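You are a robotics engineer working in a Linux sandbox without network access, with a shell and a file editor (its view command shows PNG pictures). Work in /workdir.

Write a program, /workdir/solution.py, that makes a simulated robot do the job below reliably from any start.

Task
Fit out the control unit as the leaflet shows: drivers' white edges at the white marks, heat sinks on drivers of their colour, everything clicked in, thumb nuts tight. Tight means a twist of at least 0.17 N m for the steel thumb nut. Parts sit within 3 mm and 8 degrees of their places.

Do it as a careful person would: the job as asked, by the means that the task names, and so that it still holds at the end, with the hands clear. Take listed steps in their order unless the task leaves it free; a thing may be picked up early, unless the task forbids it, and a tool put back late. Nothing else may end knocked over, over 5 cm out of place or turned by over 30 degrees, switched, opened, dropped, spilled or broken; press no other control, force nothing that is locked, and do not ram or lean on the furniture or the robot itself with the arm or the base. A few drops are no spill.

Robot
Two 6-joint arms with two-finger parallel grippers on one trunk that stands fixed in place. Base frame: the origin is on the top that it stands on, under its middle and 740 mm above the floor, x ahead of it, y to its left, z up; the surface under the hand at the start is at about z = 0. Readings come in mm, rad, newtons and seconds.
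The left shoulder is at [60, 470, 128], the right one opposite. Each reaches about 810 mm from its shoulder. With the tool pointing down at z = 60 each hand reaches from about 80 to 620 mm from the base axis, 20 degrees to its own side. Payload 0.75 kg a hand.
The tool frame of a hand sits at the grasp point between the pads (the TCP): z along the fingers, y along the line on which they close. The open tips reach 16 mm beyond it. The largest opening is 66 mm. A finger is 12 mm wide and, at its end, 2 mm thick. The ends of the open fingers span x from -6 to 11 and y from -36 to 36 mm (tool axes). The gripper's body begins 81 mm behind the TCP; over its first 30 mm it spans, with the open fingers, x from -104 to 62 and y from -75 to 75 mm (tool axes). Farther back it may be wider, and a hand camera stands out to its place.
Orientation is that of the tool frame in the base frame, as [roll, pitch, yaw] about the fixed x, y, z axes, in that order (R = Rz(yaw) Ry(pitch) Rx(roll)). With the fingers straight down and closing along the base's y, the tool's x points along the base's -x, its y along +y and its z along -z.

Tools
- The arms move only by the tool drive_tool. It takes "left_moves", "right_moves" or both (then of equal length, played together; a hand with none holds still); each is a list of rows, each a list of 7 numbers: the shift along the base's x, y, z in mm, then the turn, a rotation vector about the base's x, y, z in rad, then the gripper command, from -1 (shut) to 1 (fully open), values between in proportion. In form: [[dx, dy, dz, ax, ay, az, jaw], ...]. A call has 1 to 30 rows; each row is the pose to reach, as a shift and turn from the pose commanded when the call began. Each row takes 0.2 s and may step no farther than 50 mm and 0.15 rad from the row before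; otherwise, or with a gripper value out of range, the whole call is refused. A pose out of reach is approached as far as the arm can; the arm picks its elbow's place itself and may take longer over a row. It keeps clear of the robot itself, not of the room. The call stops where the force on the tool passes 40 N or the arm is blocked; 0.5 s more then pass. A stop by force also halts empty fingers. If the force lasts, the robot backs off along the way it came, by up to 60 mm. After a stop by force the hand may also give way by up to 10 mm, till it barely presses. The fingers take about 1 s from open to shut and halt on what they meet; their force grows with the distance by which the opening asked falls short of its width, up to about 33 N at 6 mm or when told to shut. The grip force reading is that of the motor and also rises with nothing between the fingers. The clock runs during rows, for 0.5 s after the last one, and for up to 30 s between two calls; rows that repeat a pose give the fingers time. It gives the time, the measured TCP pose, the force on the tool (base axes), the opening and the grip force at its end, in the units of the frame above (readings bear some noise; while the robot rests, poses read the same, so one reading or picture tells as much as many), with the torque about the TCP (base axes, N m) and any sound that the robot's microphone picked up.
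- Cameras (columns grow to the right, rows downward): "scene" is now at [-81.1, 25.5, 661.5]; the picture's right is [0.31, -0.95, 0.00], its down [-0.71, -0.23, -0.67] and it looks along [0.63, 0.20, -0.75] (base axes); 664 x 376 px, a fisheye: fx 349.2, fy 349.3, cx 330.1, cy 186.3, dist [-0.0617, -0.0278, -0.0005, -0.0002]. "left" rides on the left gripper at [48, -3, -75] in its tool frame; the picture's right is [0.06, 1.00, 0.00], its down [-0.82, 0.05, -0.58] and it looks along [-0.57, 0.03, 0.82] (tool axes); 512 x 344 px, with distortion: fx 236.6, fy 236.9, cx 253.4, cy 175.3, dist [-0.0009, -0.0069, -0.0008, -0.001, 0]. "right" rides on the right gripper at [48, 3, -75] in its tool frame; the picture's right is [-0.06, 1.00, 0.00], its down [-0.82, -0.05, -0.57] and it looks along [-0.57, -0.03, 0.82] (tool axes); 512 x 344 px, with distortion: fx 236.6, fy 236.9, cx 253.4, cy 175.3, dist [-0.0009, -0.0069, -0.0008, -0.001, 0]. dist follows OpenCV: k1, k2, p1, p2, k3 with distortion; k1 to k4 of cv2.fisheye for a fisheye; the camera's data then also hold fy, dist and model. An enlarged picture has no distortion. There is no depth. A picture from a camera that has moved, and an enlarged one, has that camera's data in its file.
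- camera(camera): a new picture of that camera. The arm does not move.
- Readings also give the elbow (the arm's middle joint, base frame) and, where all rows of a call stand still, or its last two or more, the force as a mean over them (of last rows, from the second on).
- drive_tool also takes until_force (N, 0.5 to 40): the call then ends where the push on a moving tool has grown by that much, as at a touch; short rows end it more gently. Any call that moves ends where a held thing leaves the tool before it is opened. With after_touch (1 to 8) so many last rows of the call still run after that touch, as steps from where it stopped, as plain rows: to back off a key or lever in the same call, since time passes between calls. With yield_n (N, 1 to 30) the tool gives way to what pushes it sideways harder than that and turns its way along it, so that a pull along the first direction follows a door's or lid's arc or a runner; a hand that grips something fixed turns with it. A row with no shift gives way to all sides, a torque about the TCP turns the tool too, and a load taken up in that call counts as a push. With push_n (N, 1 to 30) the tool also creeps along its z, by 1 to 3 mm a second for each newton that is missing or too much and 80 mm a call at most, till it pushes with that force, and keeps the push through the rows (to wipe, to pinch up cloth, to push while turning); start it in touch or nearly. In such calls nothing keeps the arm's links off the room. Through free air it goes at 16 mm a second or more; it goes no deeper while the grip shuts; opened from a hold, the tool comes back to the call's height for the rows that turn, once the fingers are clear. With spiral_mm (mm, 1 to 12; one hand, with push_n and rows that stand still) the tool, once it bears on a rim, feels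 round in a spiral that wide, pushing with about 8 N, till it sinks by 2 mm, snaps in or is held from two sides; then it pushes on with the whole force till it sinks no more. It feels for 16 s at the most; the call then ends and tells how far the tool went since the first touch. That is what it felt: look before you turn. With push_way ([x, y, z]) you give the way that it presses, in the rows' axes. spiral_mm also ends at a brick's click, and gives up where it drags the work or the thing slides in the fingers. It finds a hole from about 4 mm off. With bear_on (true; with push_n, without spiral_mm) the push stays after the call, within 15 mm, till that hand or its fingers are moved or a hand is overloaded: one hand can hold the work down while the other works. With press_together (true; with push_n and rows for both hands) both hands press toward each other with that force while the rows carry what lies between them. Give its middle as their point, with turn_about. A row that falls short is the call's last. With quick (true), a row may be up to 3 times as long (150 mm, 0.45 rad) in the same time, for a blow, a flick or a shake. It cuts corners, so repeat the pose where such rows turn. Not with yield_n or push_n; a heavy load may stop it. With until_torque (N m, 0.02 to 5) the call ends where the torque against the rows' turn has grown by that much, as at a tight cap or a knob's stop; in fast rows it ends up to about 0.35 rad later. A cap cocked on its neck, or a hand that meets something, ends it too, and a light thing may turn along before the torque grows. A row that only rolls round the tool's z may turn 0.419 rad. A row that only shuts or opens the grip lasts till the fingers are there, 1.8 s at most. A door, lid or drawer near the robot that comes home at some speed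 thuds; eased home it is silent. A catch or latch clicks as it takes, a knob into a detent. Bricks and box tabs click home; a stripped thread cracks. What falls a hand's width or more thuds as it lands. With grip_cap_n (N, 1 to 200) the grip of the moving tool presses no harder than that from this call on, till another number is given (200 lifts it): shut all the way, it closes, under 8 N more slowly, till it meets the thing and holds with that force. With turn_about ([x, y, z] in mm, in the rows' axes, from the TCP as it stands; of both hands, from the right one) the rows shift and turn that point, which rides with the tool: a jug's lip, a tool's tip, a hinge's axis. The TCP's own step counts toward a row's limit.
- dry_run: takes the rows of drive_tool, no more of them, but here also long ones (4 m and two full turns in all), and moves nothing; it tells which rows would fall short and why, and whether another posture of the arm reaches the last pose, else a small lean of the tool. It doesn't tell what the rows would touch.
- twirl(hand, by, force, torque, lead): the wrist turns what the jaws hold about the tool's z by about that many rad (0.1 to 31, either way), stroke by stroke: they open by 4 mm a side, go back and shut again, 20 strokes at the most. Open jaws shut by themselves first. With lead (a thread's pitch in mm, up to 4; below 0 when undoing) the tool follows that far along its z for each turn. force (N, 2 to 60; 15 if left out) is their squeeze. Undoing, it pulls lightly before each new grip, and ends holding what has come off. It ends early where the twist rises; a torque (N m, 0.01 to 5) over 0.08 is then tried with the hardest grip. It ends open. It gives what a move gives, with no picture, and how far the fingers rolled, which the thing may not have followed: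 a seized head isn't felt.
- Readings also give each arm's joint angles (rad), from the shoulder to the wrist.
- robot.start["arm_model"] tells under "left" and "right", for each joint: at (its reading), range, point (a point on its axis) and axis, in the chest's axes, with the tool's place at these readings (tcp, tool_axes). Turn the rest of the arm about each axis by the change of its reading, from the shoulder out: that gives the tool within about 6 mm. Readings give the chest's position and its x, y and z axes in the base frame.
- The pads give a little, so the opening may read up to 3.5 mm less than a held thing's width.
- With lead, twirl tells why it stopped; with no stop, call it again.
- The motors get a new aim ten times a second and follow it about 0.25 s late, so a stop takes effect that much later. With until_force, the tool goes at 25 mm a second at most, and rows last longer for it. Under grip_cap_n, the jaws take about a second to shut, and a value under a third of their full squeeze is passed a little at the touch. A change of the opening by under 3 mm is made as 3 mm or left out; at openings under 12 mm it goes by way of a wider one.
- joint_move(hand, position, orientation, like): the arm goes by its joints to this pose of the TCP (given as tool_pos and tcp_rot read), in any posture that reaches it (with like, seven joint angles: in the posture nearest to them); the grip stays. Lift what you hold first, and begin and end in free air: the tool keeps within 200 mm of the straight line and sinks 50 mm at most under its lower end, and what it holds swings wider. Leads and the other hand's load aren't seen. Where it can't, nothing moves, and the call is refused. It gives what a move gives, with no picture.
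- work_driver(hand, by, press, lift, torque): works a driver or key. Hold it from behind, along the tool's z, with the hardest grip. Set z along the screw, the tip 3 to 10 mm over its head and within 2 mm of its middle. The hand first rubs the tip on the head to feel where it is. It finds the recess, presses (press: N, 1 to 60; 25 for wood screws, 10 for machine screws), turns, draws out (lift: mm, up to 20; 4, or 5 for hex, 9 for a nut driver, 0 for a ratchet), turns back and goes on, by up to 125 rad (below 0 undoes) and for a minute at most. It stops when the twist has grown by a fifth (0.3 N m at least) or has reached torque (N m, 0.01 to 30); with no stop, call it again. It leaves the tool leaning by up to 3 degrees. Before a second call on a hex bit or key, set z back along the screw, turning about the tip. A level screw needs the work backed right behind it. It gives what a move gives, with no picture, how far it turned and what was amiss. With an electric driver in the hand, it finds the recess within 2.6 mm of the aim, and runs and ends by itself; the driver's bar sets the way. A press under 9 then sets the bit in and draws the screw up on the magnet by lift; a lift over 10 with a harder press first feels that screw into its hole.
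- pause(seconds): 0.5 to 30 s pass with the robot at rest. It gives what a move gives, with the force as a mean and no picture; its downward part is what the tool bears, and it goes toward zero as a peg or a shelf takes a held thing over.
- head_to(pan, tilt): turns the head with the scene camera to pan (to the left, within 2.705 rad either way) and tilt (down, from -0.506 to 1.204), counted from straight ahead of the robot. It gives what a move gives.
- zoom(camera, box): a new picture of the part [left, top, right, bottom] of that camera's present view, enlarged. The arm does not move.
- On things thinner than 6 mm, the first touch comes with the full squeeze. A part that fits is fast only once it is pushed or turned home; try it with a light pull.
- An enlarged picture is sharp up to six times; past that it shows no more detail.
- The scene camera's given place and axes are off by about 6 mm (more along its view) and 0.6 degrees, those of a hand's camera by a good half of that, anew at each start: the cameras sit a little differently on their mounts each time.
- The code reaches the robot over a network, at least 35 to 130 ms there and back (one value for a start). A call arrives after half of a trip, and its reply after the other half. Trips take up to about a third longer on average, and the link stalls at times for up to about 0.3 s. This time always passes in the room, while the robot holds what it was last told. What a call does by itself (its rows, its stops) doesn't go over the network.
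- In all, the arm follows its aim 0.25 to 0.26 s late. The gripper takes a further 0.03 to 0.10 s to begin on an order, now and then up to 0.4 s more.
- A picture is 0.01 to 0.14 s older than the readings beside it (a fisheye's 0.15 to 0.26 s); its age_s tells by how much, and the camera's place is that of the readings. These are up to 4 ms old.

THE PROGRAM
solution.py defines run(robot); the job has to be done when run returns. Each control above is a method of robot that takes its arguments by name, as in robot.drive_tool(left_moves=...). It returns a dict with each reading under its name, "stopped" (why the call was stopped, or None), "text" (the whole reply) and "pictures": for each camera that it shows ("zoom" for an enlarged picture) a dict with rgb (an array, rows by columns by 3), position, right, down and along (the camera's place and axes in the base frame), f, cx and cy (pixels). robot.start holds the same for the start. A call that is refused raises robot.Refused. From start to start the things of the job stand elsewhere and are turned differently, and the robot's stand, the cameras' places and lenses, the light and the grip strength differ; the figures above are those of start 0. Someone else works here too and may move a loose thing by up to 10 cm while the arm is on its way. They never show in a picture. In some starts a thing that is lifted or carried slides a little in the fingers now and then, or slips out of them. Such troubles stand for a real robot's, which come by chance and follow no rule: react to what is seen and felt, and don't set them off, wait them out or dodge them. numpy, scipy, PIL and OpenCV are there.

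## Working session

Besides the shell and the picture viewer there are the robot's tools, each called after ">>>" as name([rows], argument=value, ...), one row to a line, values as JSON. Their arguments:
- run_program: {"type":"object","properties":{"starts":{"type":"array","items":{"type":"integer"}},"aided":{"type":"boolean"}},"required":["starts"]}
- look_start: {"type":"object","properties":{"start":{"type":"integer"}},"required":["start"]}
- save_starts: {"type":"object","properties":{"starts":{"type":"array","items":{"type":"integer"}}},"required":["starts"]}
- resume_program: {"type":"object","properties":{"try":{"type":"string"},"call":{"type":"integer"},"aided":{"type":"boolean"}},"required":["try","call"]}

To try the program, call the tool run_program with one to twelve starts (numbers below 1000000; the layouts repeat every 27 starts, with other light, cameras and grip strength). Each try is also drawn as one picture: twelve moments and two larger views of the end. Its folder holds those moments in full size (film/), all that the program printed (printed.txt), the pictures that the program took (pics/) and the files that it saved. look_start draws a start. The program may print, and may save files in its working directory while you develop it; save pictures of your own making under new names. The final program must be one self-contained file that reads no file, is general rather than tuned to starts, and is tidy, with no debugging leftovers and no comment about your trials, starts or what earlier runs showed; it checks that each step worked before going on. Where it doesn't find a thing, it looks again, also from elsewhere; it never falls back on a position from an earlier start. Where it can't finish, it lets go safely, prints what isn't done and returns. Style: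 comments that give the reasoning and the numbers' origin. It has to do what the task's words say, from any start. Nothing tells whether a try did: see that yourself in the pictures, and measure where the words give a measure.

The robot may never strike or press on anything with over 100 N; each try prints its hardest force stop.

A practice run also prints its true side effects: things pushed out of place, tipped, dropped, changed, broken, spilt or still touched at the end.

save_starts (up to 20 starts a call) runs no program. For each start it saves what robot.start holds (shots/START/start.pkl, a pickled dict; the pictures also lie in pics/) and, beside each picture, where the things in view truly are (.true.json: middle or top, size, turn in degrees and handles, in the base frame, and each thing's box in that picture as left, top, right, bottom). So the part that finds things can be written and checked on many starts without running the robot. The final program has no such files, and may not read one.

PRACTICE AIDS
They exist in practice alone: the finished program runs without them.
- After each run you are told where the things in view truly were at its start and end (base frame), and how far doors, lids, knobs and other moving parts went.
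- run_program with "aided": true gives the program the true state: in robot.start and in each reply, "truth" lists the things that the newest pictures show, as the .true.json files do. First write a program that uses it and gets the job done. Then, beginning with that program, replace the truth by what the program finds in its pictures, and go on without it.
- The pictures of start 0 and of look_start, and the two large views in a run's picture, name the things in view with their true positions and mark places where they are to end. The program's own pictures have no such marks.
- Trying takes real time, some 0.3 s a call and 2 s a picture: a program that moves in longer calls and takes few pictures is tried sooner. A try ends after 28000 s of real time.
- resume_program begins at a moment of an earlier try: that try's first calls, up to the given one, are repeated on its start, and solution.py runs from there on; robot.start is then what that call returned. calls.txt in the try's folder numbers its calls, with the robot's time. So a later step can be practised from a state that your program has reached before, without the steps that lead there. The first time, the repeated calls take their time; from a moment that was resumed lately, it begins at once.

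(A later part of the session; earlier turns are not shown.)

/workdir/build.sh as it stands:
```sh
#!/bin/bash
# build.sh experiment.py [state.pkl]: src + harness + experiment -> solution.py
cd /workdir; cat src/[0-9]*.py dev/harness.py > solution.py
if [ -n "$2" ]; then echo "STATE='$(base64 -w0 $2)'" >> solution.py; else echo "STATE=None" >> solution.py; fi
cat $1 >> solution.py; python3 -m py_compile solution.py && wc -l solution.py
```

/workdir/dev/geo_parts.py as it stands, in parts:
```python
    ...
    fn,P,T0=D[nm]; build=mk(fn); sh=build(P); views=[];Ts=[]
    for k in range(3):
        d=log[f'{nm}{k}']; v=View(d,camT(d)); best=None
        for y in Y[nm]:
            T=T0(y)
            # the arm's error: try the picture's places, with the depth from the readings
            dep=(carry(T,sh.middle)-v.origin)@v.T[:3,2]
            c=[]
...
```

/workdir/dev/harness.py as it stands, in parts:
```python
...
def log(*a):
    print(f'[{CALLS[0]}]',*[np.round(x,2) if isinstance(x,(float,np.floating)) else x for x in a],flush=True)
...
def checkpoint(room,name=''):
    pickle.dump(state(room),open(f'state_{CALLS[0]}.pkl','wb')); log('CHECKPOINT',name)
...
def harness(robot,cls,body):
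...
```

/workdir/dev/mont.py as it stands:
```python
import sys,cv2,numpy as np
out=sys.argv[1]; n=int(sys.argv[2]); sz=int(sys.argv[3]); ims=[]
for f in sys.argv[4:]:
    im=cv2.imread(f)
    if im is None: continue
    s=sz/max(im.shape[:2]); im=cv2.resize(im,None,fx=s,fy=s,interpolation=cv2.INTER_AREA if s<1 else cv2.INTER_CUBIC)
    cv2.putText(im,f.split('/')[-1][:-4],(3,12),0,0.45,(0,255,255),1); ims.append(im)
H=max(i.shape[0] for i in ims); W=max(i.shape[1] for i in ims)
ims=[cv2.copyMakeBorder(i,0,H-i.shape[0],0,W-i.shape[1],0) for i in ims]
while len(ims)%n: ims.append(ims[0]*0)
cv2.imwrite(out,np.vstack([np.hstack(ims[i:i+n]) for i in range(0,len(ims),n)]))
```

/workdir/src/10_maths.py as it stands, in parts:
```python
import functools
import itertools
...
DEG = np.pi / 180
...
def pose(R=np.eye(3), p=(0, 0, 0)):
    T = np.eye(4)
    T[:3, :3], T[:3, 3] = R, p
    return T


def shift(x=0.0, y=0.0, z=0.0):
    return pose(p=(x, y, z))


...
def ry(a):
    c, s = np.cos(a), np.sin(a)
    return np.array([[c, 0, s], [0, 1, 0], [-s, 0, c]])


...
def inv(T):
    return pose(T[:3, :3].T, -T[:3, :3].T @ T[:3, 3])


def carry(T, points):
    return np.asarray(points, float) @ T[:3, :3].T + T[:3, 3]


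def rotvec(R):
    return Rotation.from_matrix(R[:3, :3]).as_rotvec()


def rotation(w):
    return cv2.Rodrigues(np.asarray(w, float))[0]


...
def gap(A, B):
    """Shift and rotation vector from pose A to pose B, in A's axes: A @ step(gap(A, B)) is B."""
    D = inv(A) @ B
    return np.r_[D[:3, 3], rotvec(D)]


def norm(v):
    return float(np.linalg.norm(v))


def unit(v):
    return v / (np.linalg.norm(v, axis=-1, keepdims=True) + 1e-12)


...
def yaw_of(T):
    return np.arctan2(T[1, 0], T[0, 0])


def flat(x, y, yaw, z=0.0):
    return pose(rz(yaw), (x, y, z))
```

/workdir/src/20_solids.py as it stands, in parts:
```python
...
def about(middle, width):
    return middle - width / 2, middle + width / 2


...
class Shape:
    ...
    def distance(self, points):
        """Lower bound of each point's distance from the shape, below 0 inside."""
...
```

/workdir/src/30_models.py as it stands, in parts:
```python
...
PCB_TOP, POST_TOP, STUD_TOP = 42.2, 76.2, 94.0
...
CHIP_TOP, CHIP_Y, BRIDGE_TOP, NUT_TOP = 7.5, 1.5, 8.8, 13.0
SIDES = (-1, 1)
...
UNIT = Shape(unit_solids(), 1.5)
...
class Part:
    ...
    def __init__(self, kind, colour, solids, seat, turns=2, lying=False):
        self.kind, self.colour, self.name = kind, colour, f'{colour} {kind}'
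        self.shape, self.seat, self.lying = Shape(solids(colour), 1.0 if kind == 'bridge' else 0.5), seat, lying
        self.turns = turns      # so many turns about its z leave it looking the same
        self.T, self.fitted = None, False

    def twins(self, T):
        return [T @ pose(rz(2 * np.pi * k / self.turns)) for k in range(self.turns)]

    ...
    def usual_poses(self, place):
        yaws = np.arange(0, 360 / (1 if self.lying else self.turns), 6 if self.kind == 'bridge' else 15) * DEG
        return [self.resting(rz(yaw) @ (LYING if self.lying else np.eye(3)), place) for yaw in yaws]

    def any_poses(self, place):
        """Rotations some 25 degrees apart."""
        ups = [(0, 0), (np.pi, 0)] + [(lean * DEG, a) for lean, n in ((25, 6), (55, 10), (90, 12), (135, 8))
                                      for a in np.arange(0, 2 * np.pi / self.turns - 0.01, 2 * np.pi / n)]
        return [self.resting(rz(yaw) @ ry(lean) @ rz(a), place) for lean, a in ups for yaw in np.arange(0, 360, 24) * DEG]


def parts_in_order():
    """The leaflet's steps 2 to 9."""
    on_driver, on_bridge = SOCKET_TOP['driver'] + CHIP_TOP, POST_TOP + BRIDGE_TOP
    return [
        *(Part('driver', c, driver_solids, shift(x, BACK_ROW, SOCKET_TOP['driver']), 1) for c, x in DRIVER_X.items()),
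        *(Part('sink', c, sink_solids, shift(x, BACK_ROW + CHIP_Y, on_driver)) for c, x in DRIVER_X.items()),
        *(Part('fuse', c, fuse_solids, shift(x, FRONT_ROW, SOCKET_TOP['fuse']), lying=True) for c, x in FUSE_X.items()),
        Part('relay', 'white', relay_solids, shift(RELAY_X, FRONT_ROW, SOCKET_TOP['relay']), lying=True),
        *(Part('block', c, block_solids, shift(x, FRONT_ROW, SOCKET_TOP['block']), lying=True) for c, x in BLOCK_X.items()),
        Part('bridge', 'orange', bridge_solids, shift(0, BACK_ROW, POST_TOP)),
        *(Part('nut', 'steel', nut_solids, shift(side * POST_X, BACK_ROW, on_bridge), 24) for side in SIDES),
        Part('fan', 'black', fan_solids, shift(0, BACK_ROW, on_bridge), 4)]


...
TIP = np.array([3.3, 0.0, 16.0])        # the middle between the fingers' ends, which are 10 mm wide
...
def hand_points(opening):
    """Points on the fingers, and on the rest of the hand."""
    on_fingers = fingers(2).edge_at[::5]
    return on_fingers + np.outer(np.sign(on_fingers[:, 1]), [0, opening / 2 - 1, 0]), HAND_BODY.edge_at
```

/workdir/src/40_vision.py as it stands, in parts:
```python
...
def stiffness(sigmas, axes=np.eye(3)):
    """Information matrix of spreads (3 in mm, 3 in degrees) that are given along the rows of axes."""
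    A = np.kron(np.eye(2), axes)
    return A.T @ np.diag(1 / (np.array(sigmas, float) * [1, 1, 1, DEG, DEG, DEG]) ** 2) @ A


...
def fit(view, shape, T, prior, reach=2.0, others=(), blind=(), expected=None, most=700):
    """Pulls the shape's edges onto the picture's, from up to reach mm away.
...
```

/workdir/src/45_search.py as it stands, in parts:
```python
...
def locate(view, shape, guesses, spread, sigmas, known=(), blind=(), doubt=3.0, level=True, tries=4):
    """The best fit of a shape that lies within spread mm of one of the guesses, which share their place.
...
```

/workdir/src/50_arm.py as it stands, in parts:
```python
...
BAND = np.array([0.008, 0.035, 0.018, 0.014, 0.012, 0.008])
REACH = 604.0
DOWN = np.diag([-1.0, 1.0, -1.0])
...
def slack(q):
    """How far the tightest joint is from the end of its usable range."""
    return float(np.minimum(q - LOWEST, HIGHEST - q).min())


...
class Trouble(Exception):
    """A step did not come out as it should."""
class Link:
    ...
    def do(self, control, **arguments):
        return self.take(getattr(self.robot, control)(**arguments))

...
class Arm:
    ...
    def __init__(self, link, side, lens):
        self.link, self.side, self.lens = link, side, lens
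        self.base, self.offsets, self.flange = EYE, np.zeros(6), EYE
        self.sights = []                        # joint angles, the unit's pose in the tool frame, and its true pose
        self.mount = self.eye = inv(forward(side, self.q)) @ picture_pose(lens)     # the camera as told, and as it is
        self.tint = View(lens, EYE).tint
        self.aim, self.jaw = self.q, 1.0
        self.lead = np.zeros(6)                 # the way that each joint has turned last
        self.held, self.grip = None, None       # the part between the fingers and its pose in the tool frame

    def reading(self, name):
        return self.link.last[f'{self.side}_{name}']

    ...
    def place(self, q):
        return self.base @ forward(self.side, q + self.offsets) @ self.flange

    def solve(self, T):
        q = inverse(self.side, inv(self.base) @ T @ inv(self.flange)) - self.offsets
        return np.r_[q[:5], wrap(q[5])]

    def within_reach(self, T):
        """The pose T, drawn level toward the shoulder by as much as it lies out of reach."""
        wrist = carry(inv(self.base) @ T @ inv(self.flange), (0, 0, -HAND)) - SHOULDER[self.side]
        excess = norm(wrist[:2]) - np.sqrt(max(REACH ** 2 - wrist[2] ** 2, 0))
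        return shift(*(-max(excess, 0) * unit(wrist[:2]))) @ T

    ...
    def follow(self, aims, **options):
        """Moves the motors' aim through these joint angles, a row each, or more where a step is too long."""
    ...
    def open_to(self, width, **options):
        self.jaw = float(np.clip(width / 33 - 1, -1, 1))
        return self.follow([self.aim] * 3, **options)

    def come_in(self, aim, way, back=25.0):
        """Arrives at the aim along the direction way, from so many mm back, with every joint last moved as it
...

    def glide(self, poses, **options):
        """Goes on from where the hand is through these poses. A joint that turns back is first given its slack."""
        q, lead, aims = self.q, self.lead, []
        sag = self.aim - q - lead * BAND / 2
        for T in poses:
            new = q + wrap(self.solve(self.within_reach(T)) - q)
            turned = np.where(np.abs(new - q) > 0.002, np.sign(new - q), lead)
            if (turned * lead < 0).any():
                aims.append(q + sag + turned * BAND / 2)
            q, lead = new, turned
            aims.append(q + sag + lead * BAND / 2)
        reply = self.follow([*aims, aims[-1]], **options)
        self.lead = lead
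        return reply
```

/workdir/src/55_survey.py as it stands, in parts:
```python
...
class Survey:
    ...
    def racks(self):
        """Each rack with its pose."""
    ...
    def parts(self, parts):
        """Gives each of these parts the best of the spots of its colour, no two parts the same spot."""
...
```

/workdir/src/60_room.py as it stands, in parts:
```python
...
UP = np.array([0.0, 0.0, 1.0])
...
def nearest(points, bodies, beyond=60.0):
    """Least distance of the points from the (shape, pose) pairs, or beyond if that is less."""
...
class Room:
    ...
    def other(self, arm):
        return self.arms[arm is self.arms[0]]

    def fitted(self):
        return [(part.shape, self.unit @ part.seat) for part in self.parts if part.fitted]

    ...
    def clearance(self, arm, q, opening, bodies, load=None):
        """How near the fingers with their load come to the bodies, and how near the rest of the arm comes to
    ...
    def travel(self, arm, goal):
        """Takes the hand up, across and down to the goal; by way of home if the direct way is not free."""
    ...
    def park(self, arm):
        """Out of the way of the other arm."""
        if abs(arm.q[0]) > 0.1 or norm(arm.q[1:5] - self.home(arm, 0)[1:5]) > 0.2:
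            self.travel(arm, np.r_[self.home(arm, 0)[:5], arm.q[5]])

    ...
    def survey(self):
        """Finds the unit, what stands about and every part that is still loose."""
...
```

```bash
cd /workdir && python3 - <<'E'
s=open('src/10_maths.py').read().replace("import functools","import collections\nimport functools"); open('src/10_maths.py','w').write(s)
s=open('src/30_models.py').read().replace("on_bridge), 24)","on_bridge), 12)"); open('src/30_models.py','w').write(s)
s=open('src/50_arm.py').read()
s=s.replace("REACH = 604.0","# The joints' stiffness in N mm per rad.\nSPRINGS = np.array([43, 265, 227, 10.4, 37, 10.4]) * 1e3\nREACH = 604.0")
s=s.replace("self.held, self.grip = None, None       # the part between the fingers and its pose in the tool frame",
"self.lag = np.zeros(6)                  # how far the aim lay beyond the joints after the last coming in\n        self.held = self.grasp = self.grip = None       # the part between the fingers, and its pose in the tool frame")
s=s.replace("    def glide(self, poses, **options):",'''    def settle(self, target, way, tolerance=0.3, tries=4):
        """Comes in along way until the fingertips stand within so many mm of the target's line."""
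        goal = self.solve(target)
        for _ in range(tries):
            if self.come_in(goal + self.lag, way)['stopped']:
                raise Trouble(f'the {self.side} hand met something')
            self.lag = self.aim - self.q
            miss = carry(self.T, TIP) - carry(target, TIP)
            log('    settle', miss, rotvec(self.T @ inv(target)) / DEG, self.lag * 1000)
            if norm(np.cross(miss, way)) < tolerance and abs(miss @ way) < 1.5 and norm(gap(self.T, target)[3:]) < 0.5 * DEG:
                break

    def leaning(self, force, point):
        """By how much the aim must go beyond the joints for that point of the hand to press with that force (N)."""
        local = carry(inv(self.T), point)
        slopes = np.array([carry(self.place(self.q + 1e-4 * axis), local) - point for axis in np.eye(6)]) / 1e-4
        return slopes @ force / SPRINGS

    def glide(self, poses, **options):''')
open('src/50_arm.py','w').write(s)
E
cat > src/65_grasps.py <<'E'

# ------------------------------------------------------------------ ways to hold the parts

# T is the tool's pose in the part's frame; axis is the part's axis along which the fingers close.
Grasp = collections.namedtuple('Grasp', 'T axis width upright cost')
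# A way to work on a part that has the pose T, with the fingers opened so far.
Option = collections.namedtuple('Option', 'cost arm grasp T opening')

# For each kind: closing axis, the box whose two faces the pads may take, and a cost. The fuses, the relay and
# the blocks leave their upper ends free when held by their narrow sides: that is where the other hand takes them.
PINCHES = {
    'driver': [(0, (18, 25, 0, 5.4), 0), (1, (18, 25, 0, 5.6), 4)],
    'sink': [(1, (14, 14, 0, 13), 0), (0, (14, 14, 0, 13), 1)],
    'fuse': [(0, (4.4, 18, 0, 12.4), 0), (1, (4.6, 18.2, 0, 9), 20)],
    'relay': [(0, (14, 28, 0, 24), 0), (1, (14, 28, 0, 18), 20)],
    'block': [(0, (12, 22, 0, 15), 0), (1, (12, 22, 0, 11), 20)],
    'bridge': [(1, (40, 50, 0, BRIDGE_TOP), 0)],
    'nut': [(1, (23.4, 23.4, 4.2, NUT_TOP), 0)],
    'fan': [(1, (40, 40, 0, 15), 0)],
}
DEEPEST, SPARE = 9.5, 0.8       # how far the tips go down a face at most, and how far they stay from its end


@functools.cache
def grasps_of(kind):
    grasps = []
    for axis, (width, depth, low, high), cost in PINCHES[kind]:
        size, middle, closing = np.array([width, depth, high - low]), np.array([0, 0, (low + high) / 2]), np.eye(3)[axis]
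        for k, sign, flip, tilt in itertools.product((1 - axis, 2), SIDES, SIDES, np.arange(-32, 33, 8) * DEG):
            straight = sign * np.eye(3)[k]
            z = rotation(tilt * closing) @ straight
            R = np.column_stack([np.cross(flip * closing, z), flip * closing, z])
            # Of a tilted tip, the lower corner counts; the pad's middle stays on the middle of the face.
            deep = min(DEEPEST, size[k] - SPARE - 5 * abs(np.sin(tilt)))
            tip = middle + straight * (0.7 * deep - size[k] / 2) + z * 0.3 * deep / np.cos(tilt)
            # A nut must lie on the axis that the wrist rolls about.
            T = pose(R, tip - R @ (TIP * [kind != 'nut', 1, 1]))
            grasps.append(Grasp(T, axis, size[axis], straight[2] < 0, cost + abs(tilt) / DEG * (1.0 if kind == 'nut' else 0.12)))
    return grasps


def pulled_back(T, distance):
    return T @ shift(z=-distance)


class Planner(Room):
    def options(self, arm, part, T, grasps, rise):
        """The ways in which the arm can work on the part at pose T and rise straight up from there, best first."""
        bodies = [(shape, at) for shape, at in self.bodies(but=part) if norm(carry(at, shape.middle) - T[:3, 3]) < shape.radius + 400]
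        found = []
        for twin, grasp in itertools.product(part.twins(T), grasps):
            tool = twin @ grasp.T
            lean = np.arccos(np.clip(-tool[2, 2], -1, 1))
            if lean > 50 * DEG:
                continue
            q, above = arm.solve(tool), arm.solve(shift(z=rise) @ tool)
            free = min(slack(q), slack(above))
            if free < 0 or abs(q[5] - above[5]) > 1:
                continue
            for play, cost in ((5.0, 0), (2.5, 3)):
                opening = max(grasp.width + 2 * play, 13)
                fingers_room, hand_room = self.clearance(arm, q, opening, bodies)
                fingers_room = min(fingers_room, carry(tool, hand_points(round(opening))[0])[:, 2].min() + 0.3)
                if fingers_room > 0.4 and hand_room > 5:
                    cost += grasp.cost + lean / DEG * 0.05 + 25 * max(0.25 - free, 0) + 0.3 * max(25 - hand_room, 0) + 0.1 * abs(q[5])
                    found.append(Option(cost, arm, grasp, twin, opening))
                    break
        return sorted(found, key=lambda option: option.cost)

    def fittings(self, arm, part, grasps=None):
        grasps = grasps or [grasp for grasp in grasps_of(part.kind) if grasp.upright]
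        return self.options(arm, part, self.unit @ part.seat, grasps, part.lift + 2)

    def takings(self, arm, part, T=None):
        return self.options(arm, part, part.T if T is None else T, grasps_of(part.kind), 8)
E
cat > src/70_skills.py <<'E'

# ------------------------------------------------------------------ seeing, taking and fitting a part

GOOD = 0.45     # least share of its edges that a thing must show to count as seen; true fits show 0.6 to 0.9


class Worker(Planner):
    def near(self, point, distance, but=None):
        return [(shape, T) for shape, T in self.bodies(but) if shape.distance(carry(inv(T), [point]))[0] < distance]

    def see_loose(self, arm, part, spread):
        """Finds a loose part within so many mm of where it is thought to be."""
        middle = carry(part.T, part.shape.middle)
        view, hand = arm.look(middle, part.shape.radius + spread + 4), arm.bodies()
        for shape, T in self.racks.items():
            if spread > 15 and nearest(middle[None], [(shape, T)]) < 40:
                others = [(p.shape, p.T) for p in self.parts if p.T is not None and not p.fitted]
                found = fit(view, shape, T, stiffness([6, 6, 1.5, 0.3, 0.3, 2], T[:3, :3]), 6, others + hand, hand)
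                log('  rack', found.score, found.count, gap(T, found.T))
                if found.score > GOOD and found.count > 60:
                    self.racks[shape] = flat(*found.T[:2, 3], yaw_of(found.T))
        known = self.near(middle, 100, but=part)
        propped = nearest(middle[None], known) < part.shape.radius + 5
        sigmas = [4, 4, 4, 10, 10, 10] if propped else [4, 4, 1.5, 1, 1, 10]
        best = None
        for guesses in ([part.T], part.usual_poses(middle), part.any_poses(middle))[spread > 15:]:
            if best and best.score > (0.7 if propped else 0.55):
                break
            found = locate(view, part.shape, guesses, spread, sigmas, known, hand)
            for _ in range(2):
                found.T = fit(view, part.shape, found.T, stiffness(sigmas, found.T[:3, :3]), 1.0, known + hand, hand).T
            found.score = fit(view, part.shape, found.T, stiffness([0.1] * 6), 0.1, known + hand, hand).score
            log('  see', part.name, len(guesses), found.score, found.share, carry(found.T, part.shape.middle), 'moved', carry(found.T, part.shape.middle) - middle,
                'tilt', np.arccos(np.abs(found.T[2, :3]).max()) / DEG)
            best = max(best or found, found, key=lambda f: f.score)
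            sigmas = sigmas if len(guesses) == 1 else [4, 4, 4, 12, 12, 12]
        if best.score < GOOD or best.share < 0.08:
            return False
        part.T = min(part.twins(best.T), key=lambda T: norm(gap(T, part.T)[3:]))
        return True

    def see_held(self, arm, view, others=()):
        """Finds how the part sits between the fingers, which have centred it and lined it up with their pads."""
        part, T, hand = arm.held, arm.T, arm.bodies()[:1]
        closing = arm.grip[:3, arm.grasp.axis]
        expected = arm.grip.copy()
        if part.kind != 'nut':
            expected[:3, :3] = rotation(np.cross(closing, [0, np.sign(closing[1]), 0])) @ arm.grip[:3, :3]
        expected[1, 3] = 0
        prior = stiffness([2, 0.4, 1, 1.5, 4, 1.5], expected[:3, :3])
        known = [*self.near(T[:3, 3], 150), *others]
        found = fit(view, part.shape, T @ expected, prior, 2.0, known + hand, hand)
        if found.score < 0.55:
            guesses = [T @ shift(*TIP) @ pose(ry(a * DEG)) @ shift(*-TIP) @ expected for a in range(-40, 41, 8)]
            again = locate(view, part.shape, guesses, 8, [3, 3, 3, 6, 6, 6], known, hand, level=False)
            again = fit(view, part.shape, again.T, prior / 9, 1.0, known + hand, hand)
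            found = again if again.score > found.score + 0.05 else found
        log('  held', part.name, found.score, found.count, gap(inv(arm.grip), inv(found.T) @ T) / [1, 1, 1, DEG, DEG, DEG], 'opening', arm.opening)
        if found.score < 0.3:
            raise Trouble(f'the {part.name} is not in the {arm.side} hand')
        arm.grip = inv(T) @ found.T

    def see_unit(self, arm, view):
        """Finds the unit from the piece of it in the view."""
        expected, hand = flat(*self.unit[:2, 3], yaw_of(self.unit)), arm.bodies()
        found = fit(view, UNIT, self.unit, stiffness([3, 3, 0.7, 0.2, 0.2, 1]), 2.5, self.fitted() + hand, hand, expected, 1000)
        log('  unit', found.score, found.count, gap(self.unit, found.T) / [1, 1, 1, DEG, DEG, DEG], 'z', found.T[2, 3])
        if found.score < GOOD:
            raise Trouble('the unit is not where it was')
        self.unit = found.T

    def take(self, option, part):
        arm, grasp = option.arm, option.grasp
        part.T = option.T
        way = (part.T @ grasp.T)[:3, 2]
        self.park(self.other(arm))
        arm.open_to(min(option.opening + 20, 66))
        self.travel(arm, arm.solve(arm.within_reach(pulled_back(part.T @ grasp.T, 45))))
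        arm.follow([arm.aim] * 2)
        if not self.see_loose(arm, part, 25):
            raise Trouble(f'the {part.name} is not where it was')
        arm.open_to(option.opening)
        # The tips stop 3 mm short of the part's nearest corner for the last look.
        short = TIP[2] - carry(inv(grasp.T), part.shape.corners)[:, 2].min() + 3
        for _ in range(3):
            arm.settle(pulled_back(part.T @ grasp.T, short), way, 0.6)
            if not self.see_loose(arm, part, 4):
                raise Trouble(f'the {part.name} is not where it was')
            miss = gap(arm.T @ shift(*TIP), pulled_back(part.T @ grasp.T, short) @ shift(*TIP))
            if norm(miss[:2]) < 1.0 and norm(miss[3:]) < 2.5 * DEG:
                break
        start, way = arm.T, arm.T[:3, 2]
        depth = (carry(part.T @ grasp.T, TIP) - carry(start, TIP)) @ way
        arm.glide([shift(*way * d) @ start for d in [*np.linspace(0, depth, int(depth / 4) + 2)[1:], depth]])
        log('  at part', gap(part.T @ grasp.T, arm.T) / [1, 1, 1, DEG, DEG, DEG], arm.reading('force'))
        arm.open_to(0)
        log('  shut', arm.opening, arm.reading('gripper_force'), gap(part.T @ grasp.T, arm.T) / [1, 1, 1, DEG, DEG, DEG])
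        if not grasp.width - 4.5 < arm.opening < grasp.width + 2:
            arm.open_to(option.opening)
            raise Trouble(f'the fingers shut to {arm.opening} mm on the {part.name}')
        arm.held, arm.grasp, arm.grip, part.T = part, grasp, inv(arm.T) @ part.T, None
        start = arm.T
        arm.glide([shift(z=z) @ start for z in (2, 5, 9, 15, 25, 40)])
        log('  lifted', gap(start, arm.T) / [1, 1, 1, DEG, DEG, DEG], arm.reading('force'))
        self.see_held(arm, arm.look(carry(arm.T @ arm.grip, part.shape.corners), 5))

    def line_up(self, arm, seat):
        """Brings the held part to just above its seat, which is given in the unit's frame."""
        part = arm.held

        def target(height):
            return self.unit @ shift(z=height) @ seat @ inv(arm.grip)

        def look():
            view = arm.look(carry(self.unit @ seat, [(0, 0, 0), (0, 0, part.lift + 10)]), part.shape.radius + 14)
            self.see_unit(arm, view)
            self.see_held(arm, view)

        self.park(self.other(arm))
        self.travel(arm, arm.solve(arm.within_reach(target(part.lift + 25))))
        for _ in range(5):
            arm.settle(target(part.lift), -UP, 0.3, 3)
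            look()
            miss = gap(self.unit @ shift(z=part.lift) @ seat, arm.T @ arm.grip)
            log('  miss', miss / [1, 1, 1, DEG, DEG, DEG])
            if norm(miss[:2]) + abs(miss[5]) * part.shape.radius < 0.55 and norm(miss[3:5]) < 1.5 * DEG:
                break
E
python3 - <<'E'
s=open('/workdir/src/30_models.py').read()
s=s.replace("        self.T, self.fitted = None, False\n","""        self.T, self.fitted = None, False
        # From this height above its seat it touches nothing yet: 3 mm more than its pins, the studs or the lugs.
        self.lift = 3 + {'bridge': STUD_TOP - POST_TOP, 'nut': STUD_TOP - POST_TOP - BRIDGE_TOP, 'fan': 4.2}.get(kind, -self.shape.low[2])
""")
open('/workdir/src/30_models.py','w').write(s)
E
cat > dev/x_drv.py <<'E'
SC=[1,1,1,DEG,DEG,DEG]
def direct(room,part):
    plans=[]
    for arm in room.arms:
        fits=room.fittings(arm,part); takes=room.takings(arm,part)
        log(arm.side,len(fits),len(takes))
        plans+=[(t.cost+f.cost,t,f) for t in takes for f in fits if t.grasp is f.grasp]
    return min(plans,key=lambda p:p[0])
def body(room):
    for part in room.parts[:2]:
        c,t,f=direct(room,part); arm=t.arm; log(part.name,c,arm.side,t.grasp.axis,t.grasp.cost)
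        seat=inv(room.unit)@f.T
        room.take(t,part); checkpoint(room,'taken')
        room.line_up(arm,seat); room.link.do('pause',seconds=.5); checkpoint(room,'lined up')
        def show(s): log(s,gap(room.unit@seat,arm.T@arm.grip)/SC,arm.reading('force'),arm.opening)
        start=arm.T; h=(inv(room.unit@seat)@arm.T@arm.grip)[2,3]
        for d in (3,5,7,h):
            arm.glide([shift(z=-d)@start]); show(f'down {d}')
        base=arm.aim; P=carry(arm.T@arm.grip,(0,0,0))
        for F in (5,10,15,20,25,30):
            r=arm.follow([base+arm.leaning(-UP*F,P)]*2); show(f'F {F}')
        print(r['text'])
        arm.follow([base]*2); show('eased')
        arm.open_to(f.opening); show('open'); arm.held=None; part.fitted=True
        start=arm.T
        for z in (3,8,16,30):
            arm.glide([shift(z=z)@start]); show(f'up {z}')
        view=arm.look(carry(room.unit@seat,(0,0,5)),30); room.see_unit(arm,view)
        r=fit(view,part.shape,room.unit@seat,stiffness([2,2,3,5,5,5]),2,[(UNIT,room.unit)]+arm.bodies(),arm.bodies()); log('result',r.score,gap(room.unit@seat,r.T)/SC)
def run(robot): harness(robot,Worker,body)
E
./build.sh dev/x_drv.py
```

```text
1509 solution.py
```

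>>> run_program(starts=[0])

```text
start 0: the program ran to its end; ended at 135 s after 77 calls; force stops 0; side effects: none; picture: runs/013_start0/film.png
truly, at the start (base frame, mm): control unit middle [387.0, 133.0, 47.0], turned -180.0 degrees; fan bridge middle [524.0, 370.0, 7.0], turned 135.0 degrees; red motor driver middle [123.0, 327.0, 7.0], turned -14.0 degrees; green motor driver middle [332.0, 444.0, 7.0], turned -4.0 degrees; blue motor driver middle [253.0, 218.0, 7.0], turned -4.0 degrees; purple motor driver middle [197.0, 268.0, 12.0], turned -91.0 degrees; green heat sink middle [329.0, 250.0, 7.0], turned -21.0 degrees; blue heat sink middle [406.0, 548.0, 7.0], turned 127.0 degrees; purple heat sink middle [400.0, 316.0, 7.0], turned 18.0 degrees; red blade fuse middle [366.0, 3.0, 3.0], turned 27.0 degrees; blue blade fuse middle [228.0, 109.0, 3.0], turned -115.0 degrees; yellow blade fuse middle [193.0, -185.0, 3.0], turned 131.0 degrees; relay middle [432.0, -81.0, 7.0], turned 127.0 degrees; green terminal block middle [301.0, 10.0, 6.0], turned -36.0 degrees; orange terminal block middle [204.0, 37.0, 6.0], turned -145.0 degrees; steel thumb nut middle [484.0, -8.0, 7.0], turned 156.0 degrees
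truly, at the end (base frame, mm): control unit middle [387.0, 133.0, 47.0], turned -180.0 degrees; fan bridge middle [524.0, 370.0, 7.0], turned 135.0 degrees; green motor driver middle [332.0, 444.0, 7.0], turned -4.0 degrees; blue motor driver middle [253.0, 218.0, 7.0], turned -4.0 degrees; purple motor driver middle [197.0, 268.0, 12.0], turned -91.0 degrees; red heat sink middle [286.0, 350.0, 7.0], turned -97.0 degrees; green heat sink middle [329.0, 250.0, 7.0], turned -21.0 degrees; blue heat sink middle [406.0, 548.0, 7.0], turned 127.0 degrees; purple heat sink middle [400.0, 316.0, 7.0], turned 18.0 degrees; red blade fuse middle [366.0, 3.0, 3.0], turned 27.0 degrees; yellow blade fuse middle [193.0, -185.0, 3.0], turned 131.0 degrees; relay middle [432.0, -81.0, 7.0], turned 127.0 degrees; green terminal block middle [301.0, 10.0, 6.0], turned -36.0 degrees; orange terminal block middle [204.0, 37.0, 6.0], turned -145.0 degrees; steel thumb nut middle [484.0, -8.0, 7.0], turned 156.0 degrees; steel thumb nut middle [414.0, -222.0, 7.0], turned -9.0 degrees
ght 0.71 2036 [-1.02  0.87 -0.27  0.   -0.    0.  ]
[47]   calibrate [0.78 2.85 1.04 0.93 0.89 1.05] [-4.58 -2.97  0.36 -0.3  -0.28 -0.11 -0.66  0.5  -0.71  2.02 -2.02  2.35 -0.26 -1.1  -0.56  0.03 -0.02  0.01]
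[53] unit view left 0.75 2308 [ 10.38  -6.22 -10.    -0.06   0.03  -0.1 ]
[53]   calibrate [0.01 0.01 0.01 0.04 0.03 0.03] [-2.26 -1.82 -0.32 -0.03 -0.01  0.17  1.07 -0.37  0.36 -3.27 -1.93 -2.83 -0.04  0.02  0.07 -0.    0.01 -0.01]
[56] unit view left 0.84 2156 [ 2.21 -5.05 -5.58 -0.02 -0.01  0.  ]
[56]   calibrate [0.06 0.12 0.19 0.15 0.21 0.04] [-0.56  1.22 -1.15 -0.14  0.5   0.02  0.13 -0.98  0.33 -1.82 -2.49 -4.73 -0.31 -0.13  0.2   0.01  0.05 -0.02]
[59] unit view left 0.68 2134 [-2.11  1.13  1.33  0.    0.   -0.  ]
[59]   calibrate [0.26 0.06 0.14 0.39 0.59 0.26] [-1.57  3.35  0.06 -0.19  0.35  0.01  0.05 -0.52 -0.02 -1.75 -2.37 -4.9  -0.28 -0.33  1.82  0.02  0.15 -0.02]
[62] unit view left 0.82 1971 [ 0.28 -0.03 -0.66 -0.   -0.    0.  ]
[62]   calibrate [0.36 0.24 0.87 0.62 0.74 0.25] [-2.31  2.9   0.2  -0.19  0.55  0.02  0.12 -0.75  0.08 -1.74 -2.44 -4.79 -0.21 -0.17  2.    0.    0.06 -0.02]
[65] unit view left 0.75 2007 [-0.39  0.64 -0.35  0.    0.   -0.  ]
[65]   calibrate [0.33 0.27 0.85 0.91 0.75 0.3 ] [-3.15  2.24  0.71 -0.16  0.65  0.04  0.23 -0.8   0.08 -1.74 -2.4  -4.63 -0.18 -0.21  2.15  0.03  0.07 -0.02]
[68] unit view left 0.8 2116 [ 0.32 -0.21  0.04  0.   -0.   -0.  ]
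[68]   calibrate [0.34 0.29 0.78 0.92 0.68 0.25] [-3.38  2.14  0.66 -0.12  0.68  0.04  0.25 -0.87  0.08 -1.74 -2.4  -4.61 -0.23 -0.23  2.24  0.    0.08 -0.02]
[71] unit view left 0.83 2275 [-0.11 -0.05  0.27  0.   -0.    0.  ]
[71]   calibrate [0.36 0.33 0.81 0.91 0.59 0.26] [-3.39  2.05  0.82 -0.13  0.65  0.04  0.26 -0.83  0.1  -1.75 -2.43 -4.59 -0.23 -0.2   2.27 -0.    0.07 -0.02]
[73] CHECKPOINT set up
[73] left 27 19
[73] right 0 0
[73] red driver 0.34 left 0 0.0
[77]   see red driver 24 0.0 -0.84 [ 93.6  307.51   6.65] moved [-35.54 -19.2   -0.95] tilt 0.0
[77]   see red driver 570 0.0 -0.85 [ 95.15 312.2   15.33] moved [-33.99 -14.51   7.72] tilt 30.0
Traceback (most recent call last):
  File "solution.py", line 1476, in harness
    body(room)
    ~~~~^^^^^^
  File "solution.py", line 1492, in body
    room.take(t,part); checkpoint(room,'taken')
    ~~~~~~~~~^^^^^^^^
  File "solution.py", line 1372, in take
    raise Trouble(f'the {part.name} is not where it was')
<run_path>.Trouble: the red driver is not where it was

[77] END real 88.16 cpu 17.33 sim 135.0
```

```bash
cd /workdir && sed -n 5,18p runs/013_start0/printed.txt | cut -c1-190; rm -f m.png; python3 dev/mont.py m.png 2 700 $(ls runs/013_start0/pics/*zoom.png | tail -1) $(ls runs/013_start0/film/* | tail -1)
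```

```text
[29] unit view right 0.85 2196 [-8.9  13.02  1.79  0.06  0.04  0.03]
[29]   calibrate [0.01 0.01 0.02 0.07 0.04 0.02] [-2.06 -1.27 -0.54  0.   -0.01 -0.02 -0.14  0.34 -0.27  1.28 -1.71  3.1  -0.07 -0.01  0.04  0.    0.01  0.01]
[32] unit view right 0.78 2056 [ 0.72  1.91 -0.86  0.01 -0.   -0.01]
[32]   calibrate [0.03 0.09 0.12 0.68 0.66 0.12] [-8.46  0.24 -0.3  -0.22 -0.5  -0.17 -1.08  0.28 -0.12  2.27 -2.51  2.02 -0.19  0.03 -0.03  0.08 -0.03  0.01]
[35] unit view right 0.75 2032 [-1.06 -3.75  1.24 -0.01  0.01 -0.  ]
[35]   calibrate [1.26 2.77 1.16 1.03 0.87 0.71] [-3.99 -4.83  2.01 -0.19 -0.53 -0.1  -0.61  1.32 -1.29  2.04 -2.04  2.55 -0.52 -0.56 -1.21  0.12 -0.03  0.01]
[38] unit view right 0.79 2129 [ 0.3  -0.51  0.27 -0.    0.   -0.  ]
[38]   calibrate [1.06 2.54 1.09 1.22 0.81 0.79] [-3.75 -5.2   2.67 -0.22 -0.55 -0.1  -0.59  1.31 -1.22  2.1  -2.08  2.52 -0.2  -0.71 -0.78  0.07 -0.03  0.01]
[41] unit view right 0.81 2174 [-0.1  -0.04 -0.33  0.    0.   -0.  ]
[41]   calibrate [1.04 2.26 0.89 1.09 0.8  1.09] [-4.05 -5.28  2.32 -0.21 -0.46 -0.1  -0.61  1.22 -1.2   2.11 -2.09  2.43 -0.3  -0.95 -0.71  0.   -0.    0.01]
[44] unit view right 0.84 2096 [ 0.11  0.47 -1.22 -0.    0.    0.  ]
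[44]   calibrate [1.06 2.22 0.94 1.02 0.9  1.14] [-4.21 -3.22  0.44 -0.23 -0.28 -0.1  -0.64  0.79 -0.94  1.98 -1.99  2.38 -0.33 -0.82 -1.55  0.04 -0.01  0.01]
[47] unit view right 0.71 2036 [-1.02  0.87 -0.27  0.   -0.    0.  ]
[47]   calibrate [0.78 2.85 1.04 0.93 0.89 1.05] [-4.58 -2.97  0.36 -0.3  -0.28 -0.11 -0.66  0.5  -0.71  2.02 -2.02  2.35 -0.26 -1.1  -0.56  0.03 -0.02  0.01]
```

View /workdir/m.png

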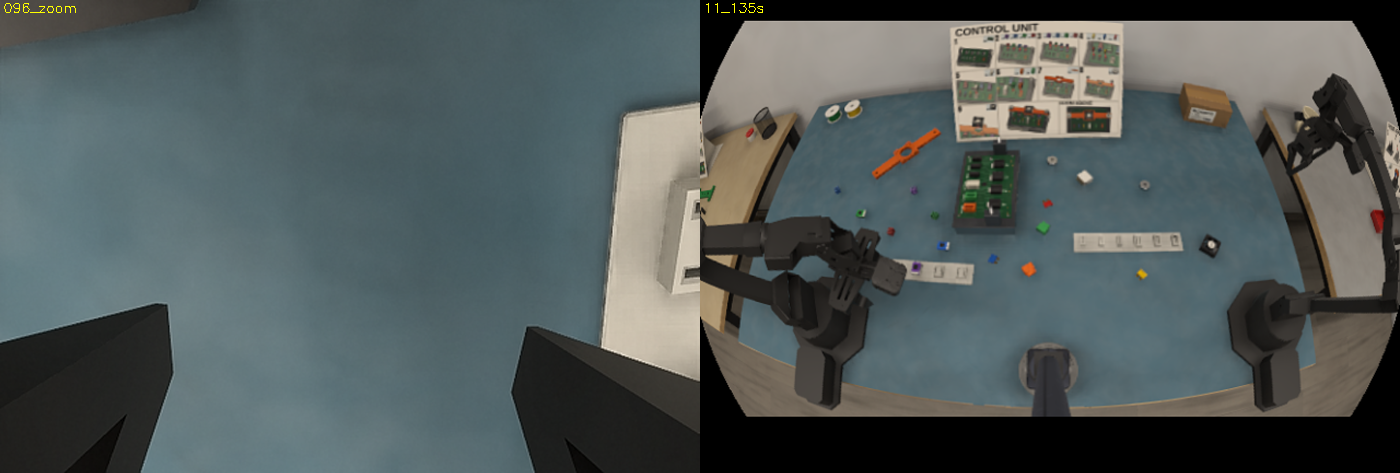

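```bash
cd /workdir && ls runs/013_start0/film; rm -f m.png; python3 - <<'E'
import cv2,glob,numpy as np
fs=sorted(glob.glob('/workdir/runs/013_start0/film/*'))
ims=[cv2.imread(f) for f in fs]; print([i.shape for i in ims][-4:])
cv2.imwrite('/workdir/m.png',cv2.imread('/workdir/runs/013_start0/film.png'))
E
```

```text
00_0s.png
01_11s.png
02_17s.png
03_32s.png
04_47s.png
05_61s.png
06_67s.png
07_78s.png
08_93s.png
09_106s.png
10_122s.png
11_135s.png
[(400, 640, 3), (400, 640, 3), (400, 640, 3), (400, 640, 3)]
```

View /workdir/m.png

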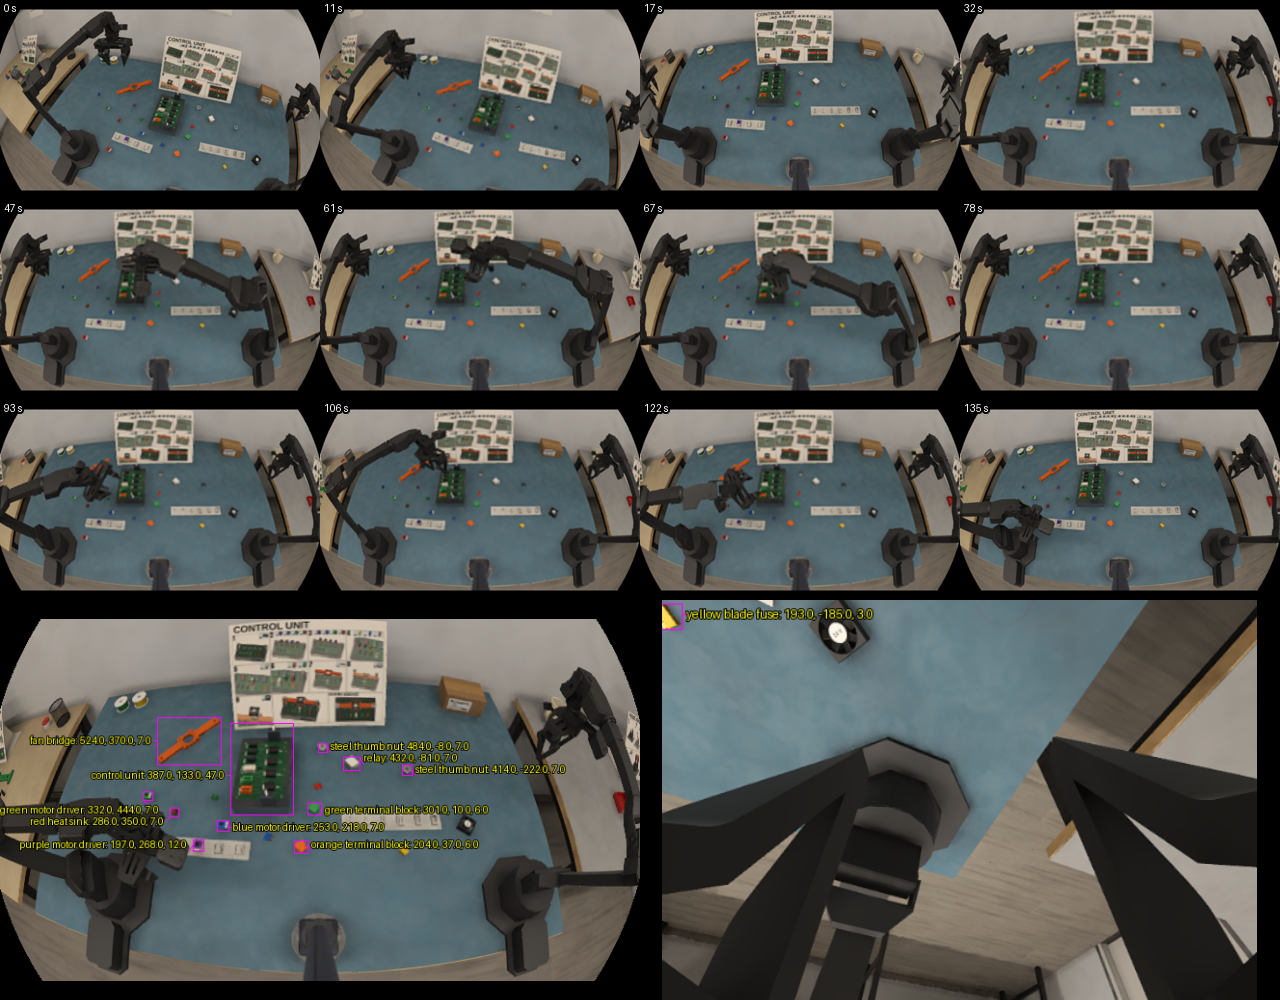

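```bash
cd /workdir && python3 - <<'E'
s=open('dev/x_drv.py').read()
s=s.replace("""        c,t,f=direct(room,part); arm=t.arm; log(part.name,c,arm.side,t.grasp.axis,t.grasp.cost)
        seat=inv(room.unit)@f.T
        room.take(t,part); checkpoint(room,'taken')
""","""        for k in range(3):
            c,t,f=direct(room,part); arm=t.arm; log(part.name,c,arm.side,t.grasp.axis,t.grasp.cost)
            seat=inv(room.unit)@f.T
            try: room.take(t,part); break
            except Trouble as e: log('TROUBLE',e); room.survey(); log(part.T[:3,3],room.unit[:3,3])
""")
open('dev/x_drv.py','w').write(s)
E
./build.sh dev/x_drv.py runs/013_start0/state_73.pkl
```

```text
1511 solution.py
```

>>> resume_program(try="013_start0", call=73)

```text
start 0: the program ran to its end; ended at 189 s after 33 calls; force stops 0; side effects: none; picture: runs/014_start0/film.png
truly, at the start (base frame, mm): control unit middle [387.0, 133.0, 47.0], turned -180.0 degrees; fan bridge middle [524.0, 370.0, 7.0], turned 135.0 degrees; red motor driver middle [123.0, 327.0, 7.0], turned -14.0 degrees; green motor driver middle [332.0, 444.0, 7.0], turned -4.0 degrees; blue motor driver middle [253.0, 218.0, 7.0], turned -4.0 degrees; purple motor driver middle [197.0, 268.0, 12.0], turned -91.0 degrees; green heat sink middle [329.0, 250.0, 7.0], turned -21.0 degrees; blue heat sink middle [406.0, 548.0, 7.0], turned 127.0 degrees; purple heat sink middle [400.0, 316.0, 7.0], turned 18.0 degrees; red blade fuse middle [366.0, 3.0, 3.0], turned 27.0 degrees; blue blade fuse middle [228.0, 109.0, 3.0], turned -115.0 degrees; yellow blade fuse middle [193.0, -185.0, 3.0], turned 131.0 degrees; relay middle [432.0, -81.0, 7.0], turned 127.0 degrees; green terminal block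 middle [301.0, 10.0, 6.0], turned -36.0 degrees; orange terminal block middle [204.0, 37.0, 6.0], turned -145.0 degrees; steel thumb nut middle [484.0, -8.0, 7.0], turned 156.0 degrees
truly, at the end (base frame, mm): control unit middle [387.0, 133.0, 47.0], turned -180.0 degrees; fan bridge middle [524.0, 370.0, 7.0], turned 135.0 degrees; red motor driver middle [391.0, 221.0, 7.0], turned -22.0 degrees; green motor driver middle [332.0, 444.0, 7.0], turned -4.0 degrees; blue motor driver middle [253.0, 218.0, 7.0], turned -4.0 degrees; purple motor driver middle [197.0, 268.0, 12.0], turned -91.0 degrees; red heat sink middle [286.0, 350.0, 7.0], turned -97.0 degrees; green heat sink middle [359.0, 258.0, 7.0], turned -7.0 degrees; blue heat sink middle [406.0, 548.0, 7.0], turned 127.0 degrees; purple heat sink middle [400.0, 316.0, 7.0], turned 18.0 degrees; red blade fuse middle [366.0, 3.0, 3.0], turned 27.0 degrees; relay middle [432.0, -81.0, 7.0], turned 127.0 degrees; green terminal block middle [301.0, 10.0, 6.0], turned -36.0 degrees; orange terminal block middle [204.0, 37.0, 6.0], turned -145.0 degrees; steel thumb nut middle [484.0, -8.0, 7.0], turned 156.0 degrees; steel thumb nut middle [414.0, -222.0, 7.0], turned -9.0 degrees
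[73] left 27 19
[73] right 0 0
[73] red driver 0.34 left 0 0.0
[77]   see red driver 24 0.0 -0.85 [ 93.66 307.32   6.65] moved [-35.48 -19.39  -0.95] tilt 0.0
[77]   see red driver 570 0.0 -0.85 [ 95.35 313.01  15.33] moved [-33.79 -13.7    7.72] tilt 30.0
[77] TROUBLE the red driver is not where it was
[92] [181.83 386.2    6.7 ] [392.68 131.21   0.  ]
[92] left 27 12
[92] right 0 0
[92] red driver 8.51 left 0 2.88
[96]   see red driver 24 0.83 0.52 [180.87 385.19   8.06] moved [-0.95 -0.98  0.52] tilt 1.56
[98]     settle [-1.46 -0.56  5.78] [-0.86  0.71 -0.3 ] [ -8.13  28.98   4.57  17.46 -20.82 -32.26]
[99]     settle [-0.11 -0.54 -0.4 ] [-0.21 -0.23  0.25] [ -6.5   30.01   3.03  17.58 -16.63 -25.05]
[100]     settle [-0.18 -0.4   0.71] [ 0.22  0.29 -0.11] [ -6.2   27.08   7.95  20.31 -23.6  -30.29]
[101]   see red driver 1 0.85 0.58 [181.31 385.57   6.87] moved [ 0.44  0.38 -1.19] tilt 0.55
[102] TEXT ["left hand out of reach, approached as far as the arm can: row 4 (row 4: the arm would meet the robot's body; short by 4.0 mm and 0.0 rad)"]
[102]   at part [ 0.74 -0.56 -2.78  1.02 -0.58  0.33] [-0.4, -1.4, 4.2]
[103]   shut 16.8 32.6 [ 0.56 -0.66 -2.42  1.03 -0.59  0.36]
[104]   lifted [ 14.51   0.37 -39.35  -0.21  -0.66  -0.31] [-0.2, -0.5, -5.6]
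[105]   held red driver 0.87 281 [-1.06  0.82 -0.75 -0.28  0.62 -0.09] opening 16.8
[106] STOPPED drive_tool stopped in row 17 (left hand): the held thing left the tool; the commanded pose is now the measured one
[106] TEXT ['heard: thud']
Traceback (most recent call last):
  File "solution.py", line 1476, in harness
    body(room)
    ~~~~^^^^^^
  File "solution.py", line 1495, in body
    room.line_up(arm,seat); room.link.do('pause',seconds=.5); checkpoint(room,'lined up')
    ~~~~~~~~~~~~^^^^^^^^^^
  File "solution.py", line 1411, in line_up
    self.travel(arm, arm.solve(arm.within_reach(target(part.lift + 25))))
    ~~~~~~~~~~~^^^^^^^^^^^^^^^^^^^^^^^^^^^^^^^^^^^^^^^^^^^^^^^^^^^^^^^^^^
  File "solution.py", line 1107, in travel
    raise Trouble(f'the {arm.side} arm was stopped on its way')
<run_path>.Trouble: the left arm was stopped on its way

[106] END real 44.78 cpu 12.58 sim 189.1
```

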